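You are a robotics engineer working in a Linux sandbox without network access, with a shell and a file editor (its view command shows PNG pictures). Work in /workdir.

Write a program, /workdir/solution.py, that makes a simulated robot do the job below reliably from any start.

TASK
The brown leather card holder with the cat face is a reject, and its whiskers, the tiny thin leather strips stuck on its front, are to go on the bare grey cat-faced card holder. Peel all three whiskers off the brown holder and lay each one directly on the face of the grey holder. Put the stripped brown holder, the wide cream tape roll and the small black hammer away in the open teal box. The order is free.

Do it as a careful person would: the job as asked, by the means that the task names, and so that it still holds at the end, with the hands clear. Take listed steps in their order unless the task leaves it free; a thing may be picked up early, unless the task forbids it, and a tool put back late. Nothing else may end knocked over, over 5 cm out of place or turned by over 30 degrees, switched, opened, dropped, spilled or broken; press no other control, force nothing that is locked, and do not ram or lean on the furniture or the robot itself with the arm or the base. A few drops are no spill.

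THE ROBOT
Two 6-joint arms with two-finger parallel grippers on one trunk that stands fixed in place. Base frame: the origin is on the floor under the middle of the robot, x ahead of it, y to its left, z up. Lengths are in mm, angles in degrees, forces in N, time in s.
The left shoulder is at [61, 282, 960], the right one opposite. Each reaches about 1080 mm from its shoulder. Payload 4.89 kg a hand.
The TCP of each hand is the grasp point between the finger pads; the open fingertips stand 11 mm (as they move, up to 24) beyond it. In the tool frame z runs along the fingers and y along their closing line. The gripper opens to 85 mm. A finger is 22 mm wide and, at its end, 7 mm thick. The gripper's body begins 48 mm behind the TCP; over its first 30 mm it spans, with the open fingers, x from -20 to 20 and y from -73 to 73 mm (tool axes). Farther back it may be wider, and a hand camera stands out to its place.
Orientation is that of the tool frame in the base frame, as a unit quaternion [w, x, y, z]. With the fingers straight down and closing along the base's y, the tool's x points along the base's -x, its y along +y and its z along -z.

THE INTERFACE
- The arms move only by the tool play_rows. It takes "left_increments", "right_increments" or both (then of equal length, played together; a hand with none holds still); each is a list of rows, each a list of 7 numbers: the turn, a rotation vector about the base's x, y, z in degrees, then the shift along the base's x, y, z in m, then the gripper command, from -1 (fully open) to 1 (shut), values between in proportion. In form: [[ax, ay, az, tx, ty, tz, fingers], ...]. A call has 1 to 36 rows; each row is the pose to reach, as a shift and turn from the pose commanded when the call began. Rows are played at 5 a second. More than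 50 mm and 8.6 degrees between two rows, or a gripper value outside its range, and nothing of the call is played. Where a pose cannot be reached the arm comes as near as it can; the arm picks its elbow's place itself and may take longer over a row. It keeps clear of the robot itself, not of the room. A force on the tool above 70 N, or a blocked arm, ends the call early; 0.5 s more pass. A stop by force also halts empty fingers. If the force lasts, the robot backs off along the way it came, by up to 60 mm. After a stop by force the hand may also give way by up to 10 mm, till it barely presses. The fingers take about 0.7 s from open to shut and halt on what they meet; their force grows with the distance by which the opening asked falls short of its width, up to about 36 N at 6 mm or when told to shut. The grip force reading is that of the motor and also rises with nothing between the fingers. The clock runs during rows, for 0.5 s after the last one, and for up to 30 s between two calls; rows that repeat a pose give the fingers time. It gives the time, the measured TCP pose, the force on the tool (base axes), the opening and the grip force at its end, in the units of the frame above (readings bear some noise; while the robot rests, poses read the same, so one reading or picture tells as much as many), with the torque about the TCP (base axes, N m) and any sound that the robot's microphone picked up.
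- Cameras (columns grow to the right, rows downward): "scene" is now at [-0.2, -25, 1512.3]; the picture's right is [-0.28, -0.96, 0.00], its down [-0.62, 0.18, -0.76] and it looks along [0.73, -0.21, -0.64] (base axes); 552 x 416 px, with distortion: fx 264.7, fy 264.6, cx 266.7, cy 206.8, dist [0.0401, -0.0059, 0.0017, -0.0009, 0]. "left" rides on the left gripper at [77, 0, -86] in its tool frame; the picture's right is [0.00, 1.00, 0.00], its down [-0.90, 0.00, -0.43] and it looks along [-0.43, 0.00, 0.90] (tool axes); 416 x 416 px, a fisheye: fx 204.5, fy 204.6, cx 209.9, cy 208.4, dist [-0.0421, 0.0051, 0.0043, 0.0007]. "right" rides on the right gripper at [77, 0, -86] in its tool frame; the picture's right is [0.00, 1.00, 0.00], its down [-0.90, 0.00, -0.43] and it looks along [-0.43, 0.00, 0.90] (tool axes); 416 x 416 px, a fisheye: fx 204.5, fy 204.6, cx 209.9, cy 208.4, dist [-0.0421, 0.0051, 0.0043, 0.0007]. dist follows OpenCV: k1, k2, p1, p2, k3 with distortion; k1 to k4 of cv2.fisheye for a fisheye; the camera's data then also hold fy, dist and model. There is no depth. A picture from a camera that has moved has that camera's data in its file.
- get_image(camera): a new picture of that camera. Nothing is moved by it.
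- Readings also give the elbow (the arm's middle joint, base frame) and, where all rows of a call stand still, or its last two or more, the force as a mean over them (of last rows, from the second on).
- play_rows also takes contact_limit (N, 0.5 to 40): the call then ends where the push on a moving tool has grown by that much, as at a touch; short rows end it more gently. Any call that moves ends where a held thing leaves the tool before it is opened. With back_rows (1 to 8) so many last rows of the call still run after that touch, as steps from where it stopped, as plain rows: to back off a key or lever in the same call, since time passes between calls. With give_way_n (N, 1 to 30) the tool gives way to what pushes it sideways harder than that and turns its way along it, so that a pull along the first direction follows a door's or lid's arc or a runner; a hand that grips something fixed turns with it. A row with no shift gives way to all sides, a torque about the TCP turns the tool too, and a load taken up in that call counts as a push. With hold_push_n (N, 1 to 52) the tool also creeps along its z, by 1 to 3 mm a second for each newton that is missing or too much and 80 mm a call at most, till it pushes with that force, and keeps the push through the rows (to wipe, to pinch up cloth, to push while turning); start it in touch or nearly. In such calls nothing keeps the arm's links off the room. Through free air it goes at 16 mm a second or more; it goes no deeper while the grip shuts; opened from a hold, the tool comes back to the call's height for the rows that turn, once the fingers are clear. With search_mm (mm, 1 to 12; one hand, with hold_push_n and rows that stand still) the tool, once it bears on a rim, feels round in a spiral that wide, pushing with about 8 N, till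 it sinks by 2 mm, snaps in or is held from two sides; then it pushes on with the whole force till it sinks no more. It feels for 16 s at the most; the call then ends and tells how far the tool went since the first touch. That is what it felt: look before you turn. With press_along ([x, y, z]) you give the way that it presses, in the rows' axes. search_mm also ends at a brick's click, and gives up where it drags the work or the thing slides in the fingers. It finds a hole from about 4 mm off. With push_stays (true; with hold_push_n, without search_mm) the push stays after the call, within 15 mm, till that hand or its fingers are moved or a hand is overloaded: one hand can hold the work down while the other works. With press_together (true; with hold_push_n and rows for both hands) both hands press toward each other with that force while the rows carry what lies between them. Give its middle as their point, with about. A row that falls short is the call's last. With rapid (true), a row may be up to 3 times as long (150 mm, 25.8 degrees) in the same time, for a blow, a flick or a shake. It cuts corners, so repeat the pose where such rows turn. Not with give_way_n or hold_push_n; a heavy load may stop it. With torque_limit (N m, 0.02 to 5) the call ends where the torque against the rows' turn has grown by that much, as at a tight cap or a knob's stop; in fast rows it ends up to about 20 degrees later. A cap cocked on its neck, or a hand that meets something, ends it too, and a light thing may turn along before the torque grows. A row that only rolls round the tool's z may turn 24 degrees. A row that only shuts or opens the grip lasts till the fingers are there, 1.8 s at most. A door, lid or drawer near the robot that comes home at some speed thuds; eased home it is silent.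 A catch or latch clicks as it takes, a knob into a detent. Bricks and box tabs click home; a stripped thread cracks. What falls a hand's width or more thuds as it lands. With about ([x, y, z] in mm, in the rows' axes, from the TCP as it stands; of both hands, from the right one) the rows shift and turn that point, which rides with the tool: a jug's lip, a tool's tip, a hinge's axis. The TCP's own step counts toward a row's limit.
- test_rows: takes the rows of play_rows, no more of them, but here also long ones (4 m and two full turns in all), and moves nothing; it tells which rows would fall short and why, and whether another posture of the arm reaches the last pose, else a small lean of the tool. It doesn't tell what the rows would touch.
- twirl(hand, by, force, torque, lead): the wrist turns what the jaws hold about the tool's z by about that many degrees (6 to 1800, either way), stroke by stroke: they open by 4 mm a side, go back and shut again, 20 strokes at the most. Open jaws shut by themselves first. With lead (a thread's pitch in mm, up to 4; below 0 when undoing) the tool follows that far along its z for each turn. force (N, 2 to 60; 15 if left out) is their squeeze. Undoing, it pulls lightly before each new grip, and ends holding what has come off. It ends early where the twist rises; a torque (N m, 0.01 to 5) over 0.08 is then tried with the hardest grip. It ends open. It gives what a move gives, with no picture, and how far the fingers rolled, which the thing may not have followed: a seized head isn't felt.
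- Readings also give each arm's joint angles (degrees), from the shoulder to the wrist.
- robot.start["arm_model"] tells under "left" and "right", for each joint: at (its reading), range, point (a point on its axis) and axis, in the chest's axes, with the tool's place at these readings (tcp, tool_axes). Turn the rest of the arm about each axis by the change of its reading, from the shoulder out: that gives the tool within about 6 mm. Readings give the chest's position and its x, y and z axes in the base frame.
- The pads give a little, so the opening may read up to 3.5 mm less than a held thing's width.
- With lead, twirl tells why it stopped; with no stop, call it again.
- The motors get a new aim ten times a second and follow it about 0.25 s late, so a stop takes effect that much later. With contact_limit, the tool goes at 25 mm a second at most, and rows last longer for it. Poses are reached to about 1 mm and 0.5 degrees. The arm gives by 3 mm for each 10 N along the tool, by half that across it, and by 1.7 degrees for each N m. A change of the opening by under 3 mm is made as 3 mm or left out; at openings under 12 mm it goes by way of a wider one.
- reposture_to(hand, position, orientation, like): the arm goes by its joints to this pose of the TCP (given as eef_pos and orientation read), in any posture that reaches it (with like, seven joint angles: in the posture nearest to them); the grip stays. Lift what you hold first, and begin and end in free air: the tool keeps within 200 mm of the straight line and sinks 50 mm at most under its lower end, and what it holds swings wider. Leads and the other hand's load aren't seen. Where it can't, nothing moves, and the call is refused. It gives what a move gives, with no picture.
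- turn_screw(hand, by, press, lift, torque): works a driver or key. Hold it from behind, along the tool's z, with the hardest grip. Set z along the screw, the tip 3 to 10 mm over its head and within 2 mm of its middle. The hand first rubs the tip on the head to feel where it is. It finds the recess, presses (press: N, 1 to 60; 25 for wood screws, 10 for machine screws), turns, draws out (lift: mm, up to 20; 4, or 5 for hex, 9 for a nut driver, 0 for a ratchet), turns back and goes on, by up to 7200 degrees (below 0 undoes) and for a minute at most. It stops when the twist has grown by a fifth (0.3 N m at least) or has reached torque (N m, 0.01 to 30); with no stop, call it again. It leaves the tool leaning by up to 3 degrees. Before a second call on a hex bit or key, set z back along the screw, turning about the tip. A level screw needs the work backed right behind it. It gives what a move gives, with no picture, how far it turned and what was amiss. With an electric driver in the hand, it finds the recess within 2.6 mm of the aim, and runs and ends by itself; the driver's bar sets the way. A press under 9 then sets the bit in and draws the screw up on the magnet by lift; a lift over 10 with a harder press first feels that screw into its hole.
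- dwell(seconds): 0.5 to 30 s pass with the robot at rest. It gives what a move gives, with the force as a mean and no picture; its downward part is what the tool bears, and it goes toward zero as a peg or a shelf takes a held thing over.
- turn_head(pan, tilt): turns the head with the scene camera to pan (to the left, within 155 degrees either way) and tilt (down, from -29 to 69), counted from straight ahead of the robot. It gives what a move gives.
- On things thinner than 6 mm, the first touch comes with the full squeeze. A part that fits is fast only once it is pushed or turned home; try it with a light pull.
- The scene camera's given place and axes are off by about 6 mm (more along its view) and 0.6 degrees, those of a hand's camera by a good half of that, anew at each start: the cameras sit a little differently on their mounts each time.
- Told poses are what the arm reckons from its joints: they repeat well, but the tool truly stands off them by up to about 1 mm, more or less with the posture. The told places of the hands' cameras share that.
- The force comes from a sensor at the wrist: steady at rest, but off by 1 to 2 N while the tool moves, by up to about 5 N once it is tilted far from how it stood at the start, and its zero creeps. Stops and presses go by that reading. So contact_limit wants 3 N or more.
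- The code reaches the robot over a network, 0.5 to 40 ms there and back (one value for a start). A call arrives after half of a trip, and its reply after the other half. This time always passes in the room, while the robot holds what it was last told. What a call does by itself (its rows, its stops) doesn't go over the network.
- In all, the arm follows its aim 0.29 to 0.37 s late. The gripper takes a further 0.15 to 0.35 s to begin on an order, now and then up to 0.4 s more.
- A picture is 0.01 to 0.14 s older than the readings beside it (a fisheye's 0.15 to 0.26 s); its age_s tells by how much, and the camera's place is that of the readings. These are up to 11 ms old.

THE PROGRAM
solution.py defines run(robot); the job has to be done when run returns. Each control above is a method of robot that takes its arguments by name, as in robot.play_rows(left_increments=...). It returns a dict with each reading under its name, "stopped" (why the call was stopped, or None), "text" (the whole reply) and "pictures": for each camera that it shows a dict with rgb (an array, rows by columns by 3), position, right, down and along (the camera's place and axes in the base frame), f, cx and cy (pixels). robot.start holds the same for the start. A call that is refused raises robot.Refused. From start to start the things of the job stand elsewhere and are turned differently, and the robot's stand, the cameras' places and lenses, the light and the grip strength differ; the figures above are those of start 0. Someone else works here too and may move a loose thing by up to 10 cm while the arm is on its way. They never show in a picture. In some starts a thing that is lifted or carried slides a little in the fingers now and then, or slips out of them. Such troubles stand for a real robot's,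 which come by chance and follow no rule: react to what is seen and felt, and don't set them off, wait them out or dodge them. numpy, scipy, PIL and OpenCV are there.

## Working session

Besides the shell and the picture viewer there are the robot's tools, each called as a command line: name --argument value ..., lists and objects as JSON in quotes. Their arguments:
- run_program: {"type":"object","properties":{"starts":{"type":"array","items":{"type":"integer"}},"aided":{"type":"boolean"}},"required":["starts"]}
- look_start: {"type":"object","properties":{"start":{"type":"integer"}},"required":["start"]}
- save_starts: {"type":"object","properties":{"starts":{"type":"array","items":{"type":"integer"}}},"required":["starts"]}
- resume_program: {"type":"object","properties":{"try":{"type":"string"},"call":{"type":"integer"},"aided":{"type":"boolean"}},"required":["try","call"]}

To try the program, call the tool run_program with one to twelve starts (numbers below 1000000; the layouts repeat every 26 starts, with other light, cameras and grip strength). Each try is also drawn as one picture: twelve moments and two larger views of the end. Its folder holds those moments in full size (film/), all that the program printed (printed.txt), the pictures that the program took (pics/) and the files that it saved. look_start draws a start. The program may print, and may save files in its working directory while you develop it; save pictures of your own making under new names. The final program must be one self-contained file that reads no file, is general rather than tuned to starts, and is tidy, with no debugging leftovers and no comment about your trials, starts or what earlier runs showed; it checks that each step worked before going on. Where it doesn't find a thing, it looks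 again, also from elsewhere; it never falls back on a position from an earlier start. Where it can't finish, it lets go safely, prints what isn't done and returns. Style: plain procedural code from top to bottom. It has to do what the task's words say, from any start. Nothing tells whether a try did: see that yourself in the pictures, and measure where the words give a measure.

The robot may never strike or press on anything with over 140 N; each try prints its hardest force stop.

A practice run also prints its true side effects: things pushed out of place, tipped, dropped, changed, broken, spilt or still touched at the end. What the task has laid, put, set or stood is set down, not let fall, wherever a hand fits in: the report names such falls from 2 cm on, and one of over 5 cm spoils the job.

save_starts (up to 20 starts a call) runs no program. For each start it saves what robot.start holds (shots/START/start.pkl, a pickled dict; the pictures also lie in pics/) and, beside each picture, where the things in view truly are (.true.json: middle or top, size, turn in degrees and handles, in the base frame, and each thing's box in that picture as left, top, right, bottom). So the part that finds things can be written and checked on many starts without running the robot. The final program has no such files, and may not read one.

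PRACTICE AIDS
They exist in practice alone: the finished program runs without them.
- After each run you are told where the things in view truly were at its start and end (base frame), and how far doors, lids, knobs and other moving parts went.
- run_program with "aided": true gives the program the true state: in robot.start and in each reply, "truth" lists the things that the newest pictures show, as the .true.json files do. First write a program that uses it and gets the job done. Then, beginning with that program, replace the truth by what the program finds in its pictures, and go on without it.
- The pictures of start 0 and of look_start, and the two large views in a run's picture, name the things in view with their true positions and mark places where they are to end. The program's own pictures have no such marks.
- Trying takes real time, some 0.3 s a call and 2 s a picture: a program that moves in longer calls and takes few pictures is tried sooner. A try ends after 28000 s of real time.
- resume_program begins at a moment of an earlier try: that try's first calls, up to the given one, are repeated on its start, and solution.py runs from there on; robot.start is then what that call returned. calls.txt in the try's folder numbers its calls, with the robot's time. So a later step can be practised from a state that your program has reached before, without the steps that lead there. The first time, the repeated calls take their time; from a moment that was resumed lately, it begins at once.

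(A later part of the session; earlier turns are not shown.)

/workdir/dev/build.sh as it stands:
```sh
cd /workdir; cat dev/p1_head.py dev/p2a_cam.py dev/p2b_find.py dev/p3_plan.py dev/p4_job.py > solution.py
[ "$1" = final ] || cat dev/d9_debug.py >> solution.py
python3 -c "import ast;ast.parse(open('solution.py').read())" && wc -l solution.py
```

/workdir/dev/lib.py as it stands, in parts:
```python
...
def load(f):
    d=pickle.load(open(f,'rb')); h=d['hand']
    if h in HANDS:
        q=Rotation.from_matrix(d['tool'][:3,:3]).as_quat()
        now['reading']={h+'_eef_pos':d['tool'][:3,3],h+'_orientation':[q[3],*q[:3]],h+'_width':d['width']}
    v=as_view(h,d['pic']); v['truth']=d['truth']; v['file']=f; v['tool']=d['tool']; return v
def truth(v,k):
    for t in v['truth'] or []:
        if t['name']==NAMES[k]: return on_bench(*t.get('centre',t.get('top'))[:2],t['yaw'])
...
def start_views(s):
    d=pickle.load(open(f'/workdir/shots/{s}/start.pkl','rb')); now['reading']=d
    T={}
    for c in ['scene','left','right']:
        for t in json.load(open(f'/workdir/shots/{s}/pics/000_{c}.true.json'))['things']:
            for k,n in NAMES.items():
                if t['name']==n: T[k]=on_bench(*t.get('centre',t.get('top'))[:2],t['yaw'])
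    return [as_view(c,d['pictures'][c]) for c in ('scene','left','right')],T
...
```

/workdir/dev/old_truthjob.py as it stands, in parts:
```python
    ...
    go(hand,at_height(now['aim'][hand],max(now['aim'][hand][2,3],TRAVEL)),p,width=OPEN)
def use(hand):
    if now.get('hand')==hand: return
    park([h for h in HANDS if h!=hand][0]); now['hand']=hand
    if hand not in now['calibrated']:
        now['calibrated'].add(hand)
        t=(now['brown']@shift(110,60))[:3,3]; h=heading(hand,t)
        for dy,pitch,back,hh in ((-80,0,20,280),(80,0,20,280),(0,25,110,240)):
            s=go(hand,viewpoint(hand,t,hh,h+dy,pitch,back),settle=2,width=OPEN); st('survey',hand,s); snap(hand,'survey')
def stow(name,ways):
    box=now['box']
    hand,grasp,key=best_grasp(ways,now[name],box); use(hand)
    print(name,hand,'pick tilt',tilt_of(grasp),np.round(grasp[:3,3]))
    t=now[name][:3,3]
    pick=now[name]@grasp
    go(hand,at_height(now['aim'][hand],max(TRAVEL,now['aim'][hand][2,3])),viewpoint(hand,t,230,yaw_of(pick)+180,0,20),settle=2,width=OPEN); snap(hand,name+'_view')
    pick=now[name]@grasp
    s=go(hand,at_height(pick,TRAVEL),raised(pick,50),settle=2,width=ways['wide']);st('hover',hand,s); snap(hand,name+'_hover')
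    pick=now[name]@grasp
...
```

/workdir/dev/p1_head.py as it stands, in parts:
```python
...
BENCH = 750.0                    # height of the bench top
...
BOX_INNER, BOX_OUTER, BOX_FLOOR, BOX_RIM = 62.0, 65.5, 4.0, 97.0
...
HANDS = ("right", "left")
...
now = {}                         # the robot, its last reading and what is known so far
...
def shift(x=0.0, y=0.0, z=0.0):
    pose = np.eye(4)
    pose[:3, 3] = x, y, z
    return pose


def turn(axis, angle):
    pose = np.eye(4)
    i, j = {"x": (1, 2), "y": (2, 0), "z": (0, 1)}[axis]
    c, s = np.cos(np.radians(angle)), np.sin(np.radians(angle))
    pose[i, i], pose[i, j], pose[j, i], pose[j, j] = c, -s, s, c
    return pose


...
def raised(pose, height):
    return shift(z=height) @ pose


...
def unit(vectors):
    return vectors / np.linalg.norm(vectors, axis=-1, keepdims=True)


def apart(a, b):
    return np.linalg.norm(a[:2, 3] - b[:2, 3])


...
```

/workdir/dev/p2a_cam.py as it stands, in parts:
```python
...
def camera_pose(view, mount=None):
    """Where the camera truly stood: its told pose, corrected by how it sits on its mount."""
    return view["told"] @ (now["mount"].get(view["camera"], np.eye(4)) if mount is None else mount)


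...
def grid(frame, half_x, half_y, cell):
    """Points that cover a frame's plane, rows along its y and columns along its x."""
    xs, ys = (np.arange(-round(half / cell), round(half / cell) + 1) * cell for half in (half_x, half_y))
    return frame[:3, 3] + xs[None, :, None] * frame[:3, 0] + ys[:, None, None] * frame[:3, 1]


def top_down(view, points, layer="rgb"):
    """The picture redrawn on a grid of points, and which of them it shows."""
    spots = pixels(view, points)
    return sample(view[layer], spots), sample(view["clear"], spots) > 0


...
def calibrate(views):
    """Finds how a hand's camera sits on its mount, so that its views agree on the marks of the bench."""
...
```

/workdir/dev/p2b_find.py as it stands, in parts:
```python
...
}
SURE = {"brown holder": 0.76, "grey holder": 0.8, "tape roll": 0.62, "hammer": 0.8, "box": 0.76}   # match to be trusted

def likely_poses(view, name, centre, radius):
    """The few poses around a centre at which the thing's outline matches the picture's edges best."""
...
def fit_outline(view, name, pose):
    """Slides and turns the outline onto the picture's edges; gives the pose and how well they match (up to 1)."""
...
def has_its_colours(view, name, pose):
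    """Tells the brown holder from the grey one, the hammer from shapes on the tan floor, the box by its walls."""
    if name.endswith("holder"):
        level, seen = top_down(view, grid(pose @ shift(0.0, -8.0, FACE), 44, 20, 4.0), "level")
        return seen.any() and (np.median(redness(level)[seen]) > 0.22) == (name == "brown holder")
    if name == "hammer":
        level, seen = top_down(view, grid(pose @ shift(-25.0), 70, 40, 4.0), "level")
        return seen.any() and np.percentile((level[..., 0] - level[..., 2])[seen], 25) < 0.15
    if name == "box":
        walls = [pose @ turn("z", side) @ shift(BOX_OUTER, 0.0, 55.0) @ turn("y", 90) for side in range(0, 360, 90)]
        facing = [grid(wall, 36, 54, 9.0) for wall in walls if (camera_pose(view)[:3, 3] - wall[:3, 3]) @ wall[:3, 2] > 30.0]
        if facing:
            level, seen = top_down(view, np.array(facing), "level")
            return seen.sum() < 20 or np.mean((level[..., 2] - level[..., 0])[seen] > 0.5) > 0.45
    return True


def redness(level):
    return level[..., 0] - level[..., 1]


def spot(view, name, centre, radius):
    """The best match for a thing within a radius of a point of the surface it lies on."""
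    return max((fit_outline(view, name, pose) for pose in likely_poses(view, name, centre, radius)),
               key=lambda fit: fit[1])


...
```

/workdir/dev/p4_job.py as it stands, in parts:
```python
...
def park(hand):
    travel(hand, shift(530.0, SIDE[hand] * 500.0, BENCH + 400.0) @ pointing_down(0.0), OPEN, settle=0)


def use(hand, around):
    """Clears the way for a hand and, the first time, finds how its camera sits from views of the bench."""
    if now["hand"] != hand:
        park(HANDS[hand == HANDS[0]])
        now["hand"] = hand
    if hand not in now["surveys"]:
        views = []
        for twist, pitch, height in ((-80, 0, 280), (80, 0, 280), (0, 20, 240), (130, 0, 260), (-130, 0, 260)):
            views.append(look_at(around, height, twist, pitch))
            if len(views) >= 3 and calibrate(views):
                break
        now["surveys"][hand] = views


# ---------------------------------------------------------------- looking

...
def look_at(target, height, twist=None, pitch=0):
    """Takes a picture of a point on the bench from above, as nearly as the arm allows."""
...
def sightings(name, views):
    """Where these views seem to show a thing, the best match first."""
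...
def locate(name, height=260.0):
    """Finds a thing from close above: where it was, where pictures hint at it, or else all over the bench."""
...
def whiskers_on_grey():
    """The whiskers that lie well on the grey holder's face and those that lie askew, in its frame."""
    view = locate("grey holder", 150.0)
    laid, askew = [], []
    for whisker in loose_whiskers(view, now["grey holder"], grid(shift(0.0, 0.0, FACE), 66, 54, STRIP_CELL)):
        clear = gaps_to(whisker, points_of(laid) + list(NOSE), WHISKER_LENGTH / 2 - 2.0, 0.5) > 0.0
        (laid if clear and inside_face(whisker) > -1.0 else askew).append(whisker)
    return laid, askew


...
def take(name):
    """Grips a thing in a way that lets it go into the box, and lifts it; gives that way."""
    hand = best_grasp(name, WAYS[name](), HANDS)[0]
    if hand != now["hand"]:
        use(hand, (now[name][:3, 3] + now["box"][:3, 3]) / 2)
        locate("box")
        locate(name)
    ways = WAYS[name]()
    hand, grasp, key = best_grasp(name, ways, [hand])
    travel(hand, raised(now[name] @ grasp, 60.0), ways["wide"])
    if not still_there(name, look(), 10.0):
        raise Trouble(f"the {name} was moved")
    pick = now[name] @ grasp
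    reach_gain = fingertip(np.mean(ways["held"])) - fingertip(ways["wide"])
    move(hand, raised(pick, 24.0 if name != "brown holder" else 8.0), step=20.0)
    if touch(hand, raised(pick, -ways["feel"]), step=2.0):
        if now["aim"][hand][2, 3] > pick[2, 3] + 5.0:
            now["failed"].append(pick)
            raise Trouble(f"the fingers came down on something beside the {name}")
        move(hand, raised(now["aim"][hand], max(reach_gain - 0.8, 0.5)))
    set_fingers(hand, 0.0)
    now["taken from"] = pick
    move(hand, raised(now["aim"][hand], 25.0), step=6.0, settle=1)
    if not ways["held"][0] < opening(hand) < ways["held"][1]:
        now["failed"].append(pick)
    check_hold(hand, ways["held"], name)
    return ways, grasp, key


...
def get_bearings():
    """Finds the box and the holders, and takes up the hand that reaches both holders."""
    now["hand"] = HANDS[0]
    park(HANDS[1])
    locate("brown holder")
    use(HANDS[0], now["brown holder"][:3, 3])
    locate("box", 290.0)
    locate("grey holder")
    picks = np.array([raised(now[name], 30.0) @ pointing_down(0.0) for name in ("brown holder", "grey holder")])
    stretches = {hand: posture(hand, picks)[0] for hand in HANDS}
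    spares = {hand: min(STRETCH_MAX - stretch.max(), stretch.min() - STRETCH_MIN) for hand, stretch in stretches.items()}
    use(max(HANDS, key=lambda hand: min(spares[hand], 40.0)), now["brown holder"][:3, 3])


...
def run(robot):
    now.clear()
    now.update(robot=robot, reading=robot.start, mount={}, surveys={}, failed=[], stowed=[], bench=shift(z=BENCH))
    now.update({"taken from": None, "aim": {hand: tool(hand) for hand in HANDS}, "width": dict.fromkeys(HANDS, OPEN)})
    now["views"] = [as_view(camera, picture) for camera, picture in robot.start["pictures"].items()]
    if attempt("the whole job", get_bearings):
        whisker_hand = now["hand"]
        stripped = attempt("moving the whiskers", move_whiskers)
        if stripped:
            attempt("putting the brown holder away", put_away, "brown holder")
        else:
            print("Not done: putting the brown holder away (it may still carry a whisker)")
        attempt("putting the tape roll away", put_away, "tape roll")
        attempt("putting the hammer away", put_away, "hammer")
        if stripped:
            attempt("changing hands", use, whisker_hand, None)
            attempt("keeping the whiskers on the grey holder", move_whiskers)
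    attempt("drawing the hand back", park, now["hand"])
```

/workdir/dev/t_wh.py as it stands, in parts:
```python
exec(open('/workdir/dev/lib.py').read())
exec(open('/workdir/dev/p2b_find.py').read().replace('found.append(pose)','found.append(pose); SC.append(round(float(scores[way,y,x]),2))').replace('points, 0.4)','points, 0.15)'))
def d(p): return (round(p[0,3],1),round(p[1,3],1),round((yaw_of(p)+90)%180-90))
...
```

View /workdir/v.png

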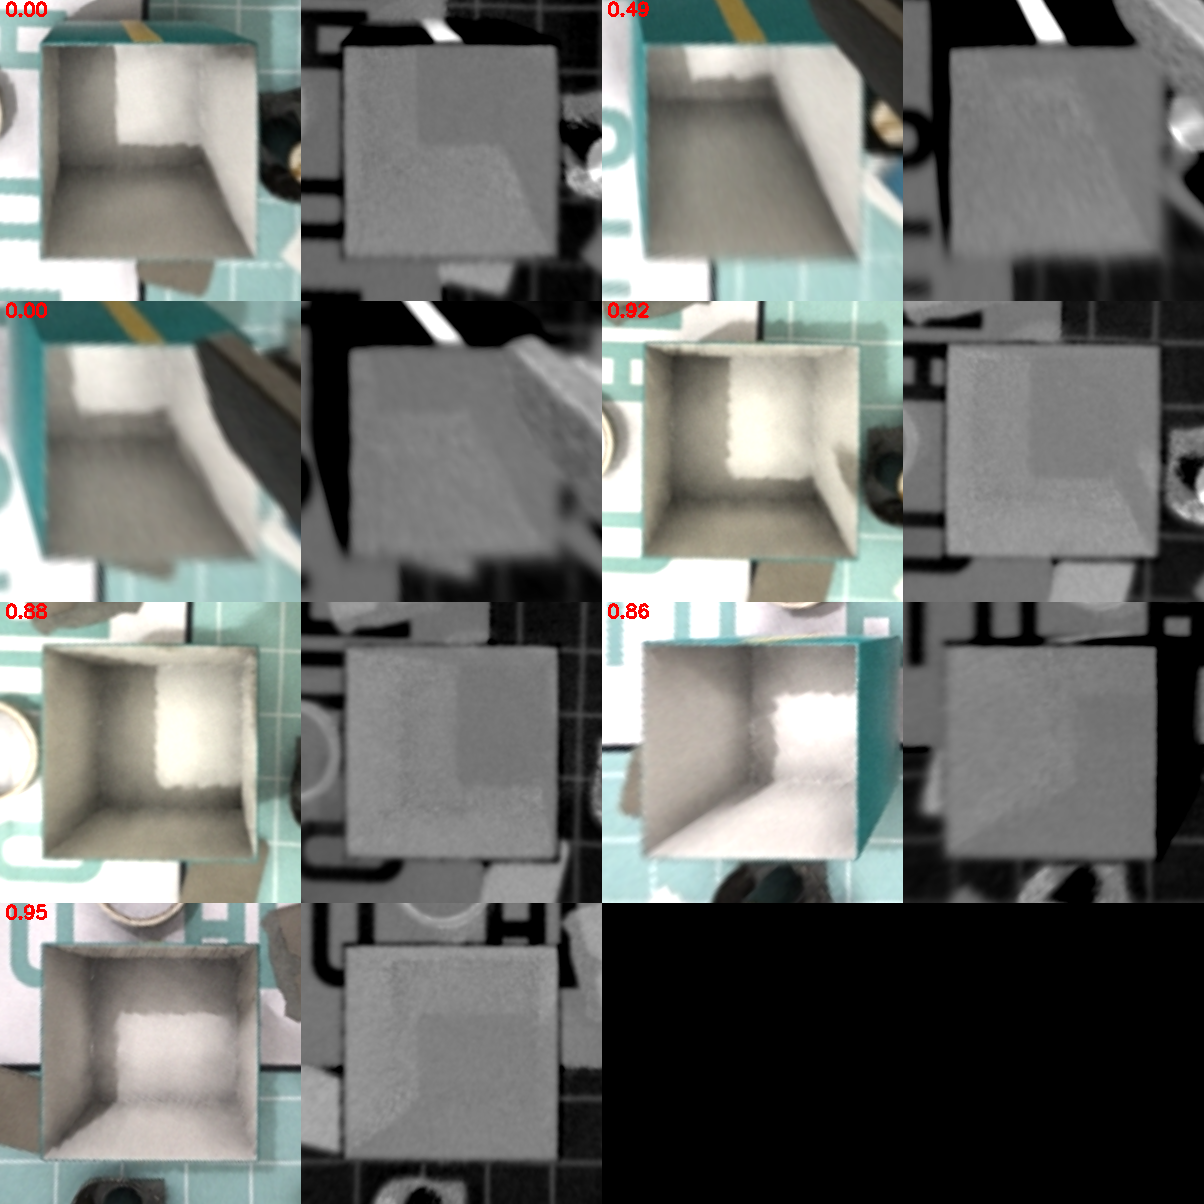

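```bash
cd /workdir; python3 - <<'E'
s=open('/workdir/dev/p2b_find.py').read()
a=s.index('    if name == "box":'); b=s.index('def spot(')
s=s[:a]+'''    if name == "box":
        level, seen = top_down(view, grid(raised(pose, BOX_RIM), 52, 52, 4.0), "level")
        inside = redness(level)[seen]
        if len(inside) < 50 or np.percentile(inside, 6) < max(np.median(inside) - 0.35, -0.13):
            return False
        walls = [pose @ turn("z", side) @ shift(BOX_OUTER, 0.0, 55.0) @ turn("y", 90) for side in range(0, 360, 90)]
        facing = [grid(wall, 36, 54, 9.0) for wall in walls if (camera_pose(view)[:3, 3] - wall[:3, 3]) @ wall[:3, 2] > 30.0]
        if facing:
            level, seen = top_down(view, np.array(facing), "level")
            return seen.sum() < 20 or np.median(redness(level)[seen]) < -0.33
    return True


def redness(level):
    return level[..., 0] - level[..., 1]


'''+s[b:]
open('/workdir/dev/p2b_find.py','w').write(s)
E
cat > dev/t_box2.py <<'E'
exec(open('/workdir/dev/lib.py').read())
def stats(view,pose):
    level, seen = top_down(view, grid(raised(pose, BOX_RIM), 52, 52, 4.0), "level"); i=redness(level)[seen]
    walls = [pose @ turn("z", side) @ shift(BOX_OUTER, 0.0, 55.0) @ turn("y", 90) for side in range(0, 360, 90)]
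    facing = [grid(wall, 36, 54, 9.0) for wall in walls if (camera_pose(view)[:3, 3] - wall[:3, 3]) @ wall[:3, 2] > 30.0]
    w=9
    if facing:
        level, seen = top_down(view, np.array(facing), "level"); w=np.median(redness(level)[seen]) if seen.any() else 9
    return '%.2f %.2f w%.2f'%((np.percentile(i,6),np.median(i),w) if len(i) else (9,9,9))
for run in ('009_start0','009_start3','009_start20'):
    V=[load(f) for f in sorted(glob.glob(f'runs/{run}/*.pkl'))[:12]]
    now['mount']={}; calibrate([V[i] for i in (1,4,3,2)])
    T=[truth(v,'box') for v in V if truth(v,'box') is not None][0]
    for v in V:
        R=[fit_outline(v,'box',p) for p in likely_poses(v,'box',np.r_[camera_pose(v)[:2,3],BENCH],400)]
        print(run,v['file'].split('/')[-1][:2],stats(v,T),'true %.2f'%max([m for p,m in R if apart(p,T)<15]+[0]),'false %.2f'%max([m for p,m in R if apart(p,T)>=15]+[0]))
for s in range(0,26):
    V,T=start_views(s); now['mount']={}
    ref=T['grey']@shift(30,140)
    print(s,[('%.2f %d '%(m,apart(p,ref))+stats(v,p)) for v in V for p,m in [spot(v,'box',ref[:3,3],450)]])
E
timeout 550 python3 -u dev/t_box2.py
```

```text
009_start0 01 0.01 0.02 w-0.49 true 0.00 false 0.43
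009_start0 02 9.00 9.00 w9.00 true 0.00 false 0.00
009_start0 03 9.00 9.00 w9.00 true 0.00 false 0.00
009_start0 04 0.01 0.02 w-0.63 true 0.34 false 0.42
009_start0 05 0.02 0.03 w-0.36 true 0.83 false 0.00
009_start0 06 0.01 0.02 w-0.45 true 0.69 false 0.39
009_start0 07 0.01 0.02 w-0.62 true 0.49 false 0.48
009_start0 08 0.01 0.02 w-0.57 true 0.73 false 0.51
009_start0 09 9.00 9.00 w9.00 true 0.00 false 0.36
009_start0 10 -0.02 0.01 w-0.79 true 0.00 false 0.38
009_start0 11 0.02 0.03 w-0.57 true 0.72 false 0.38
009_start0 12 0.02 0.03 w-0.60 true 0.85 false 0.00
009_start3 01 9.00 9.00 w9.00 true 0.00 false 0.00
009_start3 02 0.01 0.01 w-0.33 true 0.00 false 0.00
009_start3 03 9.00 9.00 w9.00 true 0.00 false 0.00
009_start3 04 0.01 0.02 w-0.67 true 0.71 false 0.44
009_start3 05 0.02 0.03 w9.00 true 0.92 false 0.48
009_start3 06 0.02 0.03 w9.00 true 0.88 false 0.49
009_start3 07 0.02 0.03 w-0.54 true 0.85 false 0.00
009_start3 08 0.01 0.02 w-0.35 true 0.66 false 0.00
009_start3 09 0.01 0.02 w-0.47 true 0.61 false 0.00
009_start3 10 0.01 0.02 w-0.41 true 0.44 false 0.00
009_start3 11 0.02 0.02 w-0.41 true 0.00 false 0.00
009_start3 12 0.01 0.02 w-0.83 true 0.75 false 0.00
009_start20 01 0.03 0.03 w-0.55 true 0.40 false 0.41
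009_start20 02 0.02 0.02 w-0.62 true 0.00 false 0.00
009_start20 03 0.03 0.04 w-0.48 true 0.40 false 0.00
009_start20 04 0.03 0.04 w-0.65 true 0.39 false 0.42
009_start20 05 0.03 0.04 w-0.55 true 0.86 false 0.00
009_start20 06 0.03 0.04 w-0.68 true 0.63 false 0.44
009_start20 07 0.04 0.05 w9.00 true 0.95 false 0.46
009_start20 08 0.03 0.04 w-0.40 true 0.33 false 0.43
009_start20 09 0.03 0.04 w-0.38 true 0.76 false 0.00
009_start20 10 0.03 0.04 w-0.79 true 0.62 false 0.49
009_start20 11 0.03 0.04 w-0.50 true 0.77 false 0.38
009_start20 12 0.02 0.04 w-0.57 true 0.74 false 0.41
0 ['0.68 13 -0.03 -0.01 w-0.70', '0.44 14 0.01 0.01 w-0.92', '0.35 368 0.09 0.15 w9.00']
1 ['0.66 25 0.01 0.03 w-0.62', '0.00 159 -0.24 0.04 w-0.01', '0.80 17 -0.04 -0.04 w-0.65']
2 ['0.69 19 0.03 0.06 w-0.59', '0.00 175 -0.19 0.03 w-0.00', '0.40 364 0.18 0.24 w9.00']
3 ['0.00 370 -0.10 0.01 w-0.26', '0.75 26 -0.02 0.00 w-0.85', '0.66 21 0.02 0.03 w-0.41']
4 ['0.65 21 0.07 0.09 w-0.59', '0.20 3 -0.07 0.01 w-0.58', '0.34 371 0.11 0.18 w9.00']
5 ['0.64 28 -0.01 0.04 w-0.62', '0.45 10 -0.02 -0.01 w-0.91', '0.36 49 -0.07 0.02 w-0.52']
6 ['0.66 18 0.01 0.05 w-0.63', '0.39 72 -0.10 0.05 w-0.51', '0.43 24 -0.07 -0.06 w-0.73']
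7 ['0.65 58 -0.02 0.01 w-0.59', '0.00 169 -0.19 0.01 w-0.05', '0.45 26 -0.06 -0.04 w-0.77']
8 ['0.63 18 -0.00 0.02 w-0.54', '0.52 16 0.03 0.04 w-0.78', '0.55 23 0.00 0.02 w-0.75']
9 ['0.61 25 -0.00 0.02 w-0.64', '0.42 14 0.03 0.04 w-0.85', '0.44 15 0.00 0.02 w-0.65']
10 ['0.59 21 -0.02 0.02 w-0.58', '0.40 14 0.02 0.03 w-0.78', '0.45 21 -0.01 0.00 w-0.66']
11 ['0.67 32 -0.02 -0.00 w-0.75', '0.00 184 -0.05 0.05 w0.02', '0.41 36 -0.12 -0.02 w-0.70']
12 ['0.65 16 0.01 0.03 w-0.66', '0.72 14 0.00 0.02 w-0.92', '0.38 388 0.09 0.13 w9.00']
13 ['0.67 37 0.02 0.04 w-0.60', '0.58 21 0.01 0.01 w-0.91', '0.00 245 -0.10 0.04 w0.13']
14 ['0.70 29 0.05 0.07 w-0.54', '0.49 17 0.05 0.05 w-0.75', '0.66 16 0.04 0.05 w-0.66']
15 ['0.65 23 0.02 0.05 w-0.55', '0.28 13 -0.07 -0.00 w-0.61', '0.40 17 -0.03 -0.02 w-0.69']
16 ['0.64 18 -0.03 -0.01 w-0.67', '0.59 13 -0.06 -0.05 w-0.87', '0.61 23 -0.08 -0.07 w-0.77']
17 ['0.69 41 0.03 0.05 w-0.59', '0.42 19 -0.03 -0.02 w-0.93', '0.52 19 -0.02 -0.01 w-0.61']
18 ['0.65 40 0.04 0.05 w-0.65', '0.54 62 -0.08 0.11 w-0.55', '0.39 394 0.13 0.17 w9.00']
19 ['0.62 11 0.00 0.04 w-0.54', '0.00 167 -0.16 0.06 w0.01', '0.28 38 -0.12 0.06 w-0.51']
20 ['0.81 12 -0.06 -0.05 w-0.75', '0.00 370 -0.20 -0.01 w-0.20', '0.00 259 -0.09 0.04 w0.15']
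21 ['0.60 31 -0.01 0.02 w-0.56', '0.66 20 0.04 0.05 w-0.84', '0.71 21 -0.04 -0.03 w-0.43']
22 ['0.69 22 -0.05 -0.03 w-0.72', '0.00 181 -0.18 0.03 w0.01', '0.42 24 -0.00 0.01 w-0.67']
23 ['0.70 22 0.04 0.07 w-0.57', '0.00 216 -0.10 0.04 w-0.00', '0.45 45 -0.06 0.06 w-0.50']
24 ['0.63 27 0.02 0.04 w-0.54', '0.67 15 -0.04 -0.03 w-0.87', '0.36 333 0.11 0.17 w9.00']
25 ['0.62 19 0.02 0.04 w-0.63', '0.00 588 0.17 0.20 w0.03', '0.33 20 0.02 0.03 w-0.75']
```

```bash
cd /workdir; python3 - <<'E'
s=open('/workdir/dev/p2b_find.py').read()
s=s.replace('< -0.33','< -0.27').replace('"box": 0.76}','"box": 0.72}')
open('/workdir/dev/p2b_find.py','w').write(s)
s=open('/workdir/dev/p4_job.py').read()
a=s.index('def use('); b=s.index('# ---------------------------------------------------------------- looking')
s=s[:a]+'''def use(hand):
    """Clears the way for a hand and, the first time, finds how its camera sits from views of the bench."""
    if now["hand"] != hand:
        park(HANDS[hand == HANDS[0]])
        now["hand"] = hand
    if hand not in now["surveys"]:
        near, far = now["survey line"]
        views = []
        for part, height, twist, pitch in ((0.1, 280, -80, 0), (1.0, 280, 80, 0), (0.5, 230, 0, 10),
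                                           (0.3, 260, 130, 0), (0.7, 260, -130, 0)):
            views.append(look_at(near + part * (far - near), height, twist, pitch))
            if len(views) >= 3 and calibrate(views):
                break
        now["surveys"][hand] = views


'''+s[b:]
s=s.replace('use(hand, (now[name][:3, 3] + now["box"][:3, 3]) / 2)','use(hand)')
s=s.replace('''    use(HANDS[0], now["brown holder"][:3, 3])
''','''    near = now["brown holder"][:3, 3]
    towards = [pose[:3, 3] - near for pose in sightings("box", now["views"][:3]) if apart(pose, now["brown holder"]) > 100.0]
    now["survey line"] = near, near + 240.0 * unit((towards + [near])[0] * (1.0, 1.0, 0.0))
    use(HANDS[0])
''')
s=s.replace('''40.0)), now["brown holder"][:3, 3])''','''40.0)))''').replace('use, whisker_hand, None)','use, whisker_hand)')
s=s.replace('locate("grey holder")\n    picks','locate("grey holder", 150.0)\n    picks')
open('/workdir/dev/p4_job.py','w').write(s)
E
sh dev/build.sh
```

```text
1190 solution.py
```

run_program --starts '[0,3,20]' --aided true

```text
start 0: the program ran to its end; ended at 572 s after 274 calls; force stops 0; side effects: none; picture: runs/010_start0/film.png
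truly, at the start (base frame, mm): cat card holder middle [720.0, -13.0, 753.0], turned -59.0 degrees; brown cat holder middle [609.0, 114.0, 753.0], turned -45.0 degrees; double-sided tape roll middle [773.0, 143.0, 762.0], turned -45.0 degrees; small hammer middle [910.0, -201.0, 758.0], turned -134.0 degrees; folded leather liner sheet middle [684.0, 378.0, 759.0], its own corners [[446.0, 404.0, 758.0], [448.0, 400.0, 757.0], [664.0, 616.0, 757.0], [661.0, 619.0, 759.0]], 52% lying open; folded faux leather middle [697.0, 373.0, 758.0], its own corners [[565.0, 293.0, 761.0], [447.0, 399.0, 754.0], [664.0, 616.0, 755.0], [661.0, 619.0, 761.0]], 59% lying open; faux leather sheet middle [695.0, 377.0, 753.0], its own corners [[462.0, 408.0, 753.0], [722.0, 136.0, 753.0], [928.0, 352.0, 753.0], [667.0, 613.0, 753.0]], 100% lying open; faux leather sheet middle [695.0, 376.0, 751.0], its own corners [[463.0, 409.0, 751.0], [722.0, 132.0, 751.0], [930.0, 350.0, 751.0], [667.0, 613.0, 751.0]], 100% lying open; leather offcut middle [502.0, 249.0, 751.0], turned -45.0 degrees; leather offcut middle [498.0, 238.0, 752.0], turned -45.0 degrees; leather offcut middle [483.0, 236.0, 752.0], turned -45.0 degrees; leather offcut middle [487.0, 220.0, 752.0], turned -45.0 degrees; leather offcut middle [457.0, 280.0, 751.0], turned -45.0 degrees; leather offcut middle [463.0, 223.0, 750.0], turned -45.0 degrees; leather offcut middle [445.0, 244.0, 751.0], turned -45.0 degrees; tape liner scrap middle [431.0, 245.0, 752.0], turned -45.0 degrees
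truly, at the end (base frame, mm): cat card holder middle [720.0, -13.0, 753.0], turned -59.0 degrees; brown cat holder middle [613.0, 118.0, 753.0], turned -42.0 degrees; double-sided tape roll middle [875.0, 23.0, 763.0], turned 105.0 degrees; small hammer middle [910.0, -201.0, 758.0], turned -134.0 degrees; folded leather liner sheet middle [684.0, 378.0, 758.0], its own corners [[446.0, 404.0, 758.0], [448.0, 400.0, 757.0], [664.0, 616.0, 757.0], [661.0, 619.0, 759.0]], 52% lying open; folded faux leather middle [697.0, 373.0, 758.0], its own corners [[565.0, 293.0, 761.0], [447.0, 399.0, 754.0], [664.0, 616.0, 755.0], [661.0, 619.0, 761.0]], 59% lying open; faux leather sheet middle [695.0, 377.0, 753.0], its own corners [[462.0, 408.0, 753.0], [722.0, 136.0, 753.0], [928.0, 352.0, 753.0], [667.0, 613.0, 753.0]], 100% lying open
truly, parts that move: table drawer slides from 0 (shut) to 280 (open) mm: 0 at the start, 0 to 0 on the way, 0 at the end
Trying again: stopped in row 5 (right hand): the held thing left the tool; the commanded pose is now the measured one
Trying again: stopped in row 4 (right hand): the held thing left the tool; the commanded pose is now the measured one
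Trying again: the whisker is not between the fingers
Trying again: the whisker is not between the fingers
Trying again: the whisker is not between the fingers
Trying again: the whisker is not between the fingers
Trying again: the whisker is not between the fingers
Trying again: the whisker is not between the fingers
Not done: moving the whiskers (not all three whiskers lie on the grey holder)
Not done: putting the brown holder away (it may still carry a whisker)
Trying again: stopped in row 5 (right hand): the held thing left the tool; the commanded pose is now the measured one
end 572 s

start 3: the program ran to its end; ended at 267 s after 134 calls; force stops 0; side effects: none; picture: runs/010_start3/film.png
truly, at the start (base frame, mm): cat card holder middle [350.0, -469.0, 753.0], turned -104.0 degrees; brown cat holder middle [361.0, -300.0, 753.0], turned -90.0 degrees; gift box top [485.0, -550.0, 754.0], turned -90.0 degrees; double-sided tape roll middle [498.0, -396.0, 762.0], turned -90.0 degrees; small hammer middle [286.0, -677.0, 758.0], turned 78.0 degrees; gift box middle [485.0, -550.0, 798.0], turned -90.0 degrees; leather offcut middle [371.0, -75.0, 751.0], turned -90.0 degrees; leather offcut middle [371.0, -134.0, 752.0], turned -90.0 degrees; leather offcut middle [341.0, -58.0, 751.0], turned -90.0 degrees; leather offcut middle [358.0, -124.0, 752.0], turned -90.0 degrees; tape liner scrap middle [335.0, -67.0, 752.0], turned -90.0 degrees; leather offcut middle [338.0, -92.0, 751.0], turned -90.0 degrees; thread wisp middle [328.0, -72.0, 750.0], turned -90.0 degrees; leather offcut middle [350.0, -138.0, 752.0], turned -90.0 degrees; leather offcut middle [335.0, -120.0, 750.0], turned -90.0 degrees; folded leather liner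 sheet middle [601.0, -167.0, 759.0], its own corners [[451.0, 20.0, 758.0], [450.0, 16.0, 757.0], [755.0, 16.0, 757.0], [755.0, 20.0, 759.0]], 52% lying open
truly, at the end (base frame, mm): cat card holder middle [351.0, -469.0, 753.0], turned -104.0 degrees; brown cat holder middle [479.0, -545.0, 757.0], turned 0.0 degrees; gift box top [486.0, -549.0, 754.0], turned -90.0 degrees; double-sided tape roll middle [467.0, -531.0, 769.0], turned -136.0 degrees; small hammer middle [479.0, -542.0, 799.0], turned 134.0 degrees; gift box middle [486.0, -549.0, 798.0], turned -90.0 degrees; leather patch middle [613.0, -597.0, 756.0], turned -75.0 degrees; thread spool middle [521.0, -682.0, 774.0], turned -122.0 degrees; leather thread caddy middle [518.0, -695.0, 781.0], turned -90.0 degrees; six-prong pricking iron middle [496.0, -712.0, 768.0], turned -4.0 degrees
truly, parts that move: table drawer slides from 0 (shut) to 280 (open) mm: 0 at the start, 0 to 0 on the way, 0 at the end
end 267 s

start 20: the program ran to its end; ended at 276 s after 134 calls; force stops 0; side effects: none; picture: runs/010_start20/film.png
truly, at the start (base frame, mm): cat card holder middle [827.0, -49.0, 753.0], turned -59.0 degrees; brown cat holder middle [715.0, 79.0, 753.0], turned -45.0 degrees; double-sided tape roll middle [879.0, 108.0, 762.0], turned -45.0 degrees; small hammer middle [1040.0, -286.0, 758.0], turned -157.0 degrees; tape liner scrap middle [531.0, 225.0, 752.0], turned -45.0 degrees; leather offcut middle [552.0, 209.0, 751.0], turned -45.0 degrees; thread wisp middle [530.0, 216.0, 750.0], turned -45.0 degrees; leather offcut middle [569.0, 188.0, 750.0], turned -45.0 degrees; leather offcut middle [589.0, 201.0, 752.0], turned -45.0 degrees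; leather offcut middle [593.0, 185.0, 752.0], turned -45.0 degrees; leather offcut middle [563.0, 244.0, 751.0], turned -45.0 degrees; leather offcut middle [604.0, 203.0, 752.0], turned -45.0 degrees; folded leather liner sheet middle [790.0, 343.0, 759.0], its own corners [[552.0, 368.0, 758.0], [554.0, 365.0, 757.0], [770.0, 581.0, 757.0], [767.0, 583.0, 759.0]], 52% lying open; folded faux leather middle [803.0, 338.0, 758.0], its own corners [[671.0, 258.0, 761.0], [553.0, 364.0, 754.0], [770.0, 581.0, 755.0], [767.0, 583.0, 761.0]], 59% lying open; faux leather sheet middle [801.0, 342.0, 753.0], its own corners [[568.0, 373.0, 753.0], [828.0, 101.0, 753.0], [1034.0, 316.0, 753.0], [773.0, 578.0, 753.0]], 100% lying open; faux leather sheet middle [801.0, 341.0, 751.0], its own corners [[569.0, 374.0, 751.0], [828.0, 97.0, 751.0], [1036.0, 314.0, 751.0], [773.0, 578.0, 751.0]], 100% lying open
truly, at the end (base frame, mm): cat card holder middle [827.0, -48.0, 753.0], turned -59.0 degrees; brown cat holder middle [969.0, -2.0, 757.0], turned -134.0 degrees; double-sided tape roll middle [968.0, 18.0, 768.0], turned 34.0 degrees; small hammer middle [969.0, -3.0, 803.0], turned 3.0 degrees
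truly, parts that move: table drawer slides from 0 (shut) to 280 (open) mm: 0 at the start, 0 to 0 on the way, 0 at the end
end 276 s
```

```bash
cd /workdir; cat > dev/show.py <<'E'
import sys,re
f=sys.argv[1]; a=float(sys.argv[2]) if len(sys.argv)>2 else 0; b=float(sys.argv[3]) if len(sys.argv)>3 else 1e9
keep=sys.argv[4] if len(sys.argv)>4 else ''
for l in open(f'/workdir/runs/{f}/log.txt'):
    try: t=float(l[:6])
    except: print(l.rstrip()); continue
    if not a<=t<=b: continue
    l=l.rstrip()
    if 'LOOK' in l:
        h,tr=l.split(' [',1)
        tr=eval('['+tr); l=h.replace('-look_at','').replace('move_whiskers-','')+' '+' '.join('%s(%d %d %d y%d%s)'%(n[:2]+n[6:7],*c,y or 0,' t%d'%tl if tl else '') for n,c,y,tl in tr if re.search(keep,n) and keep)
    elif ' play ' in l:
        if 'travel' in l and 'stopped' not in l and 'T' not in keep: continue
        l=re.sub(r'play (r|l)\w+ \S*?(\w+/\w+) ',r'\1 \2 ',l).replace("{'contact_limit': 3.0}",'CL').replace(', ',' ').replace('stopped in row','STOP').replace('(right hand): ','').replace('(left hand): ','')
    print(l[:230])
E
python3 dev/show.py 010_start0 0 150 'whi|crook'
```

```text
   2.2   spot brown holder (606.6 118.5 750.0 y-45) 0.93
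   2.2   spot brown holder (610.0 114.4 750.0 y-45) 0.85
   2.2   spot brown holder (609.1 116.0 750.0 y-45) 0.90
   7.2 LOOK 01_get_bearings-locate crd(615 82 756 y3) brw(593 134 756 y-67) brw(579 120 756 y157)
   7.2   spot brown holder (610.6 114.6 750.0 y-45) 0.92
   7.2   spot box (868.3 29.4 750.0 y38) 0.68
   7.2   spot box (489.4 -91.6 750.0 y49) 0.38
   7.2   spot box (867.9 29.7 750.0 y43) 0.43
  12.1 LOOK 02_get_bearings-use crd(615 82 756 y3) brw(593 134 756 y-67) brw(579 120 756 y157)
  16.7 LOOK 03_get_bearings-use crd(615 82 756 y3)
  19.5 LOOK 04_get_bearings-use crd(615 82 756 y3) brw(593 134 756 y-67) brw(579 120 756 y157)
  19.5   calibrate True [ 0.  -2.3  0.8] [-0.05  0.08 -0.02]
  19.5   spot box (868.3 29.4 750.0 y38) 0.68
  19.5   spot box (488.0 -92.0 750.0 y49) 0.39
  19.5   spot box (867.9 29.7 750.0 y43) 0.43
  19.5   spot box (887.0 11.3 750.0 y45) 0.33
  19.5   spot box (662.3 25.8 750.0 y52) 0.00
  19.5   spot box (872.8 24.1 750.0 y45) 0.81
  19.5   spot box (872.4 25.3 750.0 y44) 0.60
  26.0 LOOK 05_get_bearings-locate crd(615 82 756 y3) brw(593 134 756 y-67) brw(579 120 756 y157)
  26.0   spot box (873.5 23.8 750.0 y45) 0.86
  26.0   spot grey holder (713.1 -10.7 750.0 y121) 0.94
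  26.0   spot grey holder (717.2 -14.0 750.0 y-59) 0.91
  26.0   spot grey holder (718.3 -9.3 750.0 y-59) 0.91
  26.0   spot grey holder (719.0 -12.4 750.0 y-59) 0.94
  26.0   spot grey holder (720.3 -13.6 750.0 y-59) 0.94
  26.0   spot grey holder (719.6 -13.5 750.0 y-59) 0.94
  26.0   spot grey holder (719.5 -13.6 750.0 y-59) 0.94
  32.1 LOOK 06_get_bearings-locate crd(615 82 756 y3) brw(593 134 756 y-67) brw(579 120 756 y157)
  32.1   spot grey holder (719.8 -13.0 750.0 y-59) 0.92
  34.9 LOOK 07_whiskers-whiskers_on_grey-locate crd(615 82 756 y3) brw(593 134 756 y-67) brw(579 120 756 y157)
  34.9   spot grey holder (719.7 -13.3 750.0 y-59) 0.91
  34.9   strips []
  38.0 LOOK 08_hiskers-whiskers_on_brown-locate crd(615 82 756 y3) brw(593 134 756 y-67) brw(579 120 756 y157)
  38.0   spot brown holder (608.9 114.1 750.0 y-45) 0.92
  44.3 LOOK 09_whiskers_on_brown crd(615 82 756 y3) brw(593 134 756 y-67) brw(579 120 756 y157)
  44.3   still brown holder (608.9 114.1 750.0 y-45) (608.6 114.7 750.0 y-45) 0.86 True
  48.7 LOOK 10_whiskers_on_brown crd(615 82 756 y3) brw(593 134 756 y-67) brw(579 120 756 y157)
  48.7   still brown holder (608.6 114.7 750.0 y-45) (608.6 114.7 750.0 y-45) 0.85 True
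  53.7 LOOK 11_whiskers_on_brown crd(615 82 756 y3) brw(593 134 756 y-67) brw(579 120 756 y157)
  53.7   still brown holder (608.6 114.7 750.0 y-45) (608.8 113.9 750.0 y-45) 0.81 True
  53.7   calibrate True [-0.  -2.5  1.2] [-0.07  0.09  0.03]
  53.7   strips ['(27.5 -18.2 4.5 y49)', '(-25.8 -18.5 4.5 y-158)', '(-22.5 1.2 4.5 y158)']
  61.2 LOOK 12_take_whisker-look_past crd(615 82 756 y3) brw(593 134 756 y-67) brw(579 120 756 y157)
  61.2   still brown holder (608.8 113.9 750.0 y-45) (609.3 113.7 750.0 y-45) 0.92 True
  65.3 r take_whisker/touch 10 CL [615.9 81.8 778.1] goal [615.9 81.5 773.0] tilt 0 F [0.2 -0.1 1.7] T [0.01 0.03 0.03] w 14.5 STOP 10 the force on the tool change
  67.0 r take_whisker/press 5 {'hold_push_n': 3.0} [615.9 81.9 778.0] goal [615.9 81.8 778.1] tilt 0 F [-0.3 -0.1 3.2] T [0.01 -0.01 0.02] w 14.5
  69.7 r take_whisker/set_fingers 6  [616.0 82.2 777.8] goal [615.9 81.9 778.0] tilt 0 F [-0.2 -0.1 5.0] T [0.01 0.0 0.03] w 3.6
  71.7 r move_whiskers/take_whisker 6  [615.6 81.7 786.9] goal [615.9 81.9 788.0] tilt 0 F [0.3 0.2 0.0] T [-0.01 0.02 0.03] w 3.6
  74.7 LOOK 13_lay_whisker-look_past crd(703 6 800 y-48 t4)
  74.7   still grey holder (719.7 -13.3 750.0 y-59) (719.9 -14.1 750.0 y-59) 0.95 True
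  78.1 r lay_whisker/touch 8 CL [691.1 -1.6 778.1] goal [691.0 -1.2 775.0] tilt 0 F [-0.1 0.0 2.2] T [0.02 -0.04 0.01] w 3.6 STOP 8 the force on the tool changed
  79.0 r move_whiskers/lay_whisker 1  [691.1 -1.5 779.0] goal [691.1 -1.6 778.9] tilt 0 F [-0.4 0.2 0.7] T [-0.02 -0.05 0.0] w 3.6
  81.4 r release/set_fingers 6  [691.1 -1.5 778.9] goal [691.1 -1.6 778.9] tilt 0 F [-0.3 0.4 0.9] T [-0.03 -0.03 0.0] w 12.8
  82.9 r move_whiskers/lay_whisker 4  [691.2 -1.5 790.8] goal [691.1 -1.6 790.9] tilt 0 F [-0.4 0.1 0.3] T [0.0 -0.06 0.0] w 12.8
  86.4 LOOK 14_whiskers-whiskers_on_grey-locate crd(691 -1 756 y-48) brw(579 119 756 y157)
  86.4   spot grey holder (719.8 -13.0 750.0 y-59) 0.95
  86.4   strips ['(-25.4 -18.8 4.5 y-170)']
  88.8 LOOK 15_take_whisker-look_past crd(691 -1 756 y-48) brw(593 133 756 y-67) brw(579 119 756 y157)
  88.8   still brown holder (609.3 113.7 750.0 y-45) (609.5 113.2 750.0 y-45) 0.93 True
  92.6 r take_whisker/touch 10 CL [575.8 119.9 778.0] goal [575.4 119.5 773.0] tilt 0 F [-0.3 -0.2 1.3] T [0.05 -0.06 0.01] w 14.5 STOP 9 the force on the tool changed
  94.3 r take_whisker/press 5 {'hold_push_n': 3.0} [575.9 119.9 777.9] goal [575.8 119.9 778.0] tilt 0 F [-0.1 0.0 3.3] T [0.01 -0.03 0.01] w 14.5
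  96.8 r take_whisker/set_fingers 6  [575.8 119.7 777.8] goal [575.9 119.9 777.9] tilt 0 F [0.6 -0.3 2.7] T [0.06 0.08 0.01] w 3.6
  98.7 r move_whiskers/take_whisker 6  [575.3 119.4 787.0] goal [575.9 119.9 787.9] tilt 0 F [-0.3 -0.3 0.0] T [0.03 -0.05 0.02] w 3.6
 101.2 LOOK 16_lay_whisker-look_past crd(691 -1 756 y-48) brw(709 5 800 y125 t5)
 101.2   still grey holder (719.8 -13.0 750.0 y-59) (720.0 -13.9 750.0 y-59) 0.95 True
 105.0 r lay_whisker/touch 8 CL [724.1 -37.8 778.3] goal [725.0 -37.7 775.0] tilt 0 F [-0.4 -0.3 1.6] T [0.03 -0.06 0.02] w 3.6 STOP 8 the force on the tool changed
 106.0 r move_whiskers/lay_whisker 1  [724.4 -37.4 779.3] goal [724.1 -37.8 779.1] tilt 0 F [-0.2 0.1 0.9] T [0.0 -0.04 0.02] w 3.6
 108.1 r release/set_fingers 6  [724.4 -37.4 779.4] goal [724.1 -37.8 779.1] tilt 0 F [-0.3 -0.1 0.6] T [0.03 -0.07 0.01] w 12.8
 109.6 r move_whiskers/lay_whisker 4  [724.3 -37.6 790.6] goal [724.1 -37.8 791.1] tilt 0 F [-0.3 0.1 0.1] T [0.0 -0.05 0.01] w 12.8
 113.3 LOOK 17_whiskers-whiskers_on_grey-locate crd(691 -1 756 y-48) brw(727 -40 756 y125)
 113.3   spot grey holder (719.9 -13.6 750.0 y-59) 0.95
 113.3   strips ['(25.3 -8.6 4.5 y-176)', '(-25.3 -18.7 4.5 y-170)']
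 116.0 LOOK 18_take_whisker-look_past crd(691 -1 756 y-48) brw(593 133 756 y-67) brw(727 -40 756 y125)
 116.0   still brown holder (609.5 113.2 750.0 y-45) (609.0 112.7 750.0 y-45) 0.95 True
 119.8 r take_whisker/touch 10 CL [594.0 129.2 778.7] goal [593.9 129.4 773.0] tilt 0 F [-0.7 0.3 2.1] T [-0.02 -0.07 0.04] w 13.9 STOP 9 the force on the tool changed
 121.5 r take_whisker/press 5 {'hold_push_n': 3.0} [594.0 129.2 778.5] goal [594.0 129.2 778.7] tilt 0 F [-0.1 0.2 3.1] T [0.02 -0.03 0.04] w 13.9
 124.0 r take_whisker/set_fingers 6  [594.1 129.3 778.0] goal [594.0 129.2 778.5] tilt 0 F [0.4 0.1 2.6] T [0.01 -0.07 0.01] w 3.6
 125.9 r move_whiskers/take_whisker 6  [594.1 129.3 787.6] goal [594.0 129.2 788.5] tilt 0 F [-0.4 0.2 -0.3] T [-0.03 -0.09 0.01] w 3.6
 127.8 r look_past/travel 8  [672.5 44.3 816.5] goal [707.0 7.8 824.0] tilt 0 F [-0.5 0.3 0.2] T [-0.03 -0.08 0.01] w 0.0 STOP 5 the held thing left the tool;
 127.8 TROUBLE stopped in row 5 (right hand): the held thing left the tool; the commanded pose is now the measured one
 130.1 r release/set_fingers 6  [672.4 44.5 816.6] goal [672.5 44.3 816.5] tilt 0 F [-0.6 -0.2 0.3] T [0.02 -0.1 0.01] w 10.9
 131.8 r recover/recover 5  [672.5 44.4 919.9] goal [672.5 44.3 920.0] tilt 0 F [-0.1 0.1 0.2] T [-0.01 -0.04 0.01] w 10.9
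 133.8 LOOK 19_whiskers-whiskers_on_grey-locate crd(691 -1 756 y-48) brw(607 114 756 y-52) brw(727 -40 756 y125)
 133.8   spot grey holder (720.1 -13.5 750.0 y-59) 0.95
 133.8   strips ['(25.3 -8.7 4.5 y-176)', '(-25.3 -18.8 4.5 y-170)']
 136.9 LOOK 20_hiskers-whiskers_on_brown-locate crd(691 -1 756 y-48) brw(607 114 756 y-52) brw(727 -40 756 y125)
 136.9   spot brown holder (608.3 113.8 750.0 y-43) 0.94
 139.7 LOOK 21_whiskers_on_brown brw(607 114 756 y-52)
 139.7   still brown holder (608.3 113.8 750.0 y-43) (608.5 113.0 750.0 y-43) 0.83 True
 144.8 LOOK 22_whiskers_on_brown brw(607 114 756 y-52)
 144.8   still brown holder (608.5 113.0 750.0 y-43) (607.8 114.2 750.0 y-43) 0.84 True
 149.2 LOOK 23_whiskers_on_brown crd(691 -1 756 y-48) brw(607 114 756 y-52) brw(727 -40 756 y125)
 149.2   still brown holder (607.8 114.2 750.0 y-43) (608.5 113.9 750.0 y-43) 0.86 True
 149.2   calibrate True [ 0.  -2.2  1.3] [-0.02  0.09  0.  ]
 149.2   strips ['(-1.6 -1.7 4.5 y171)']
```

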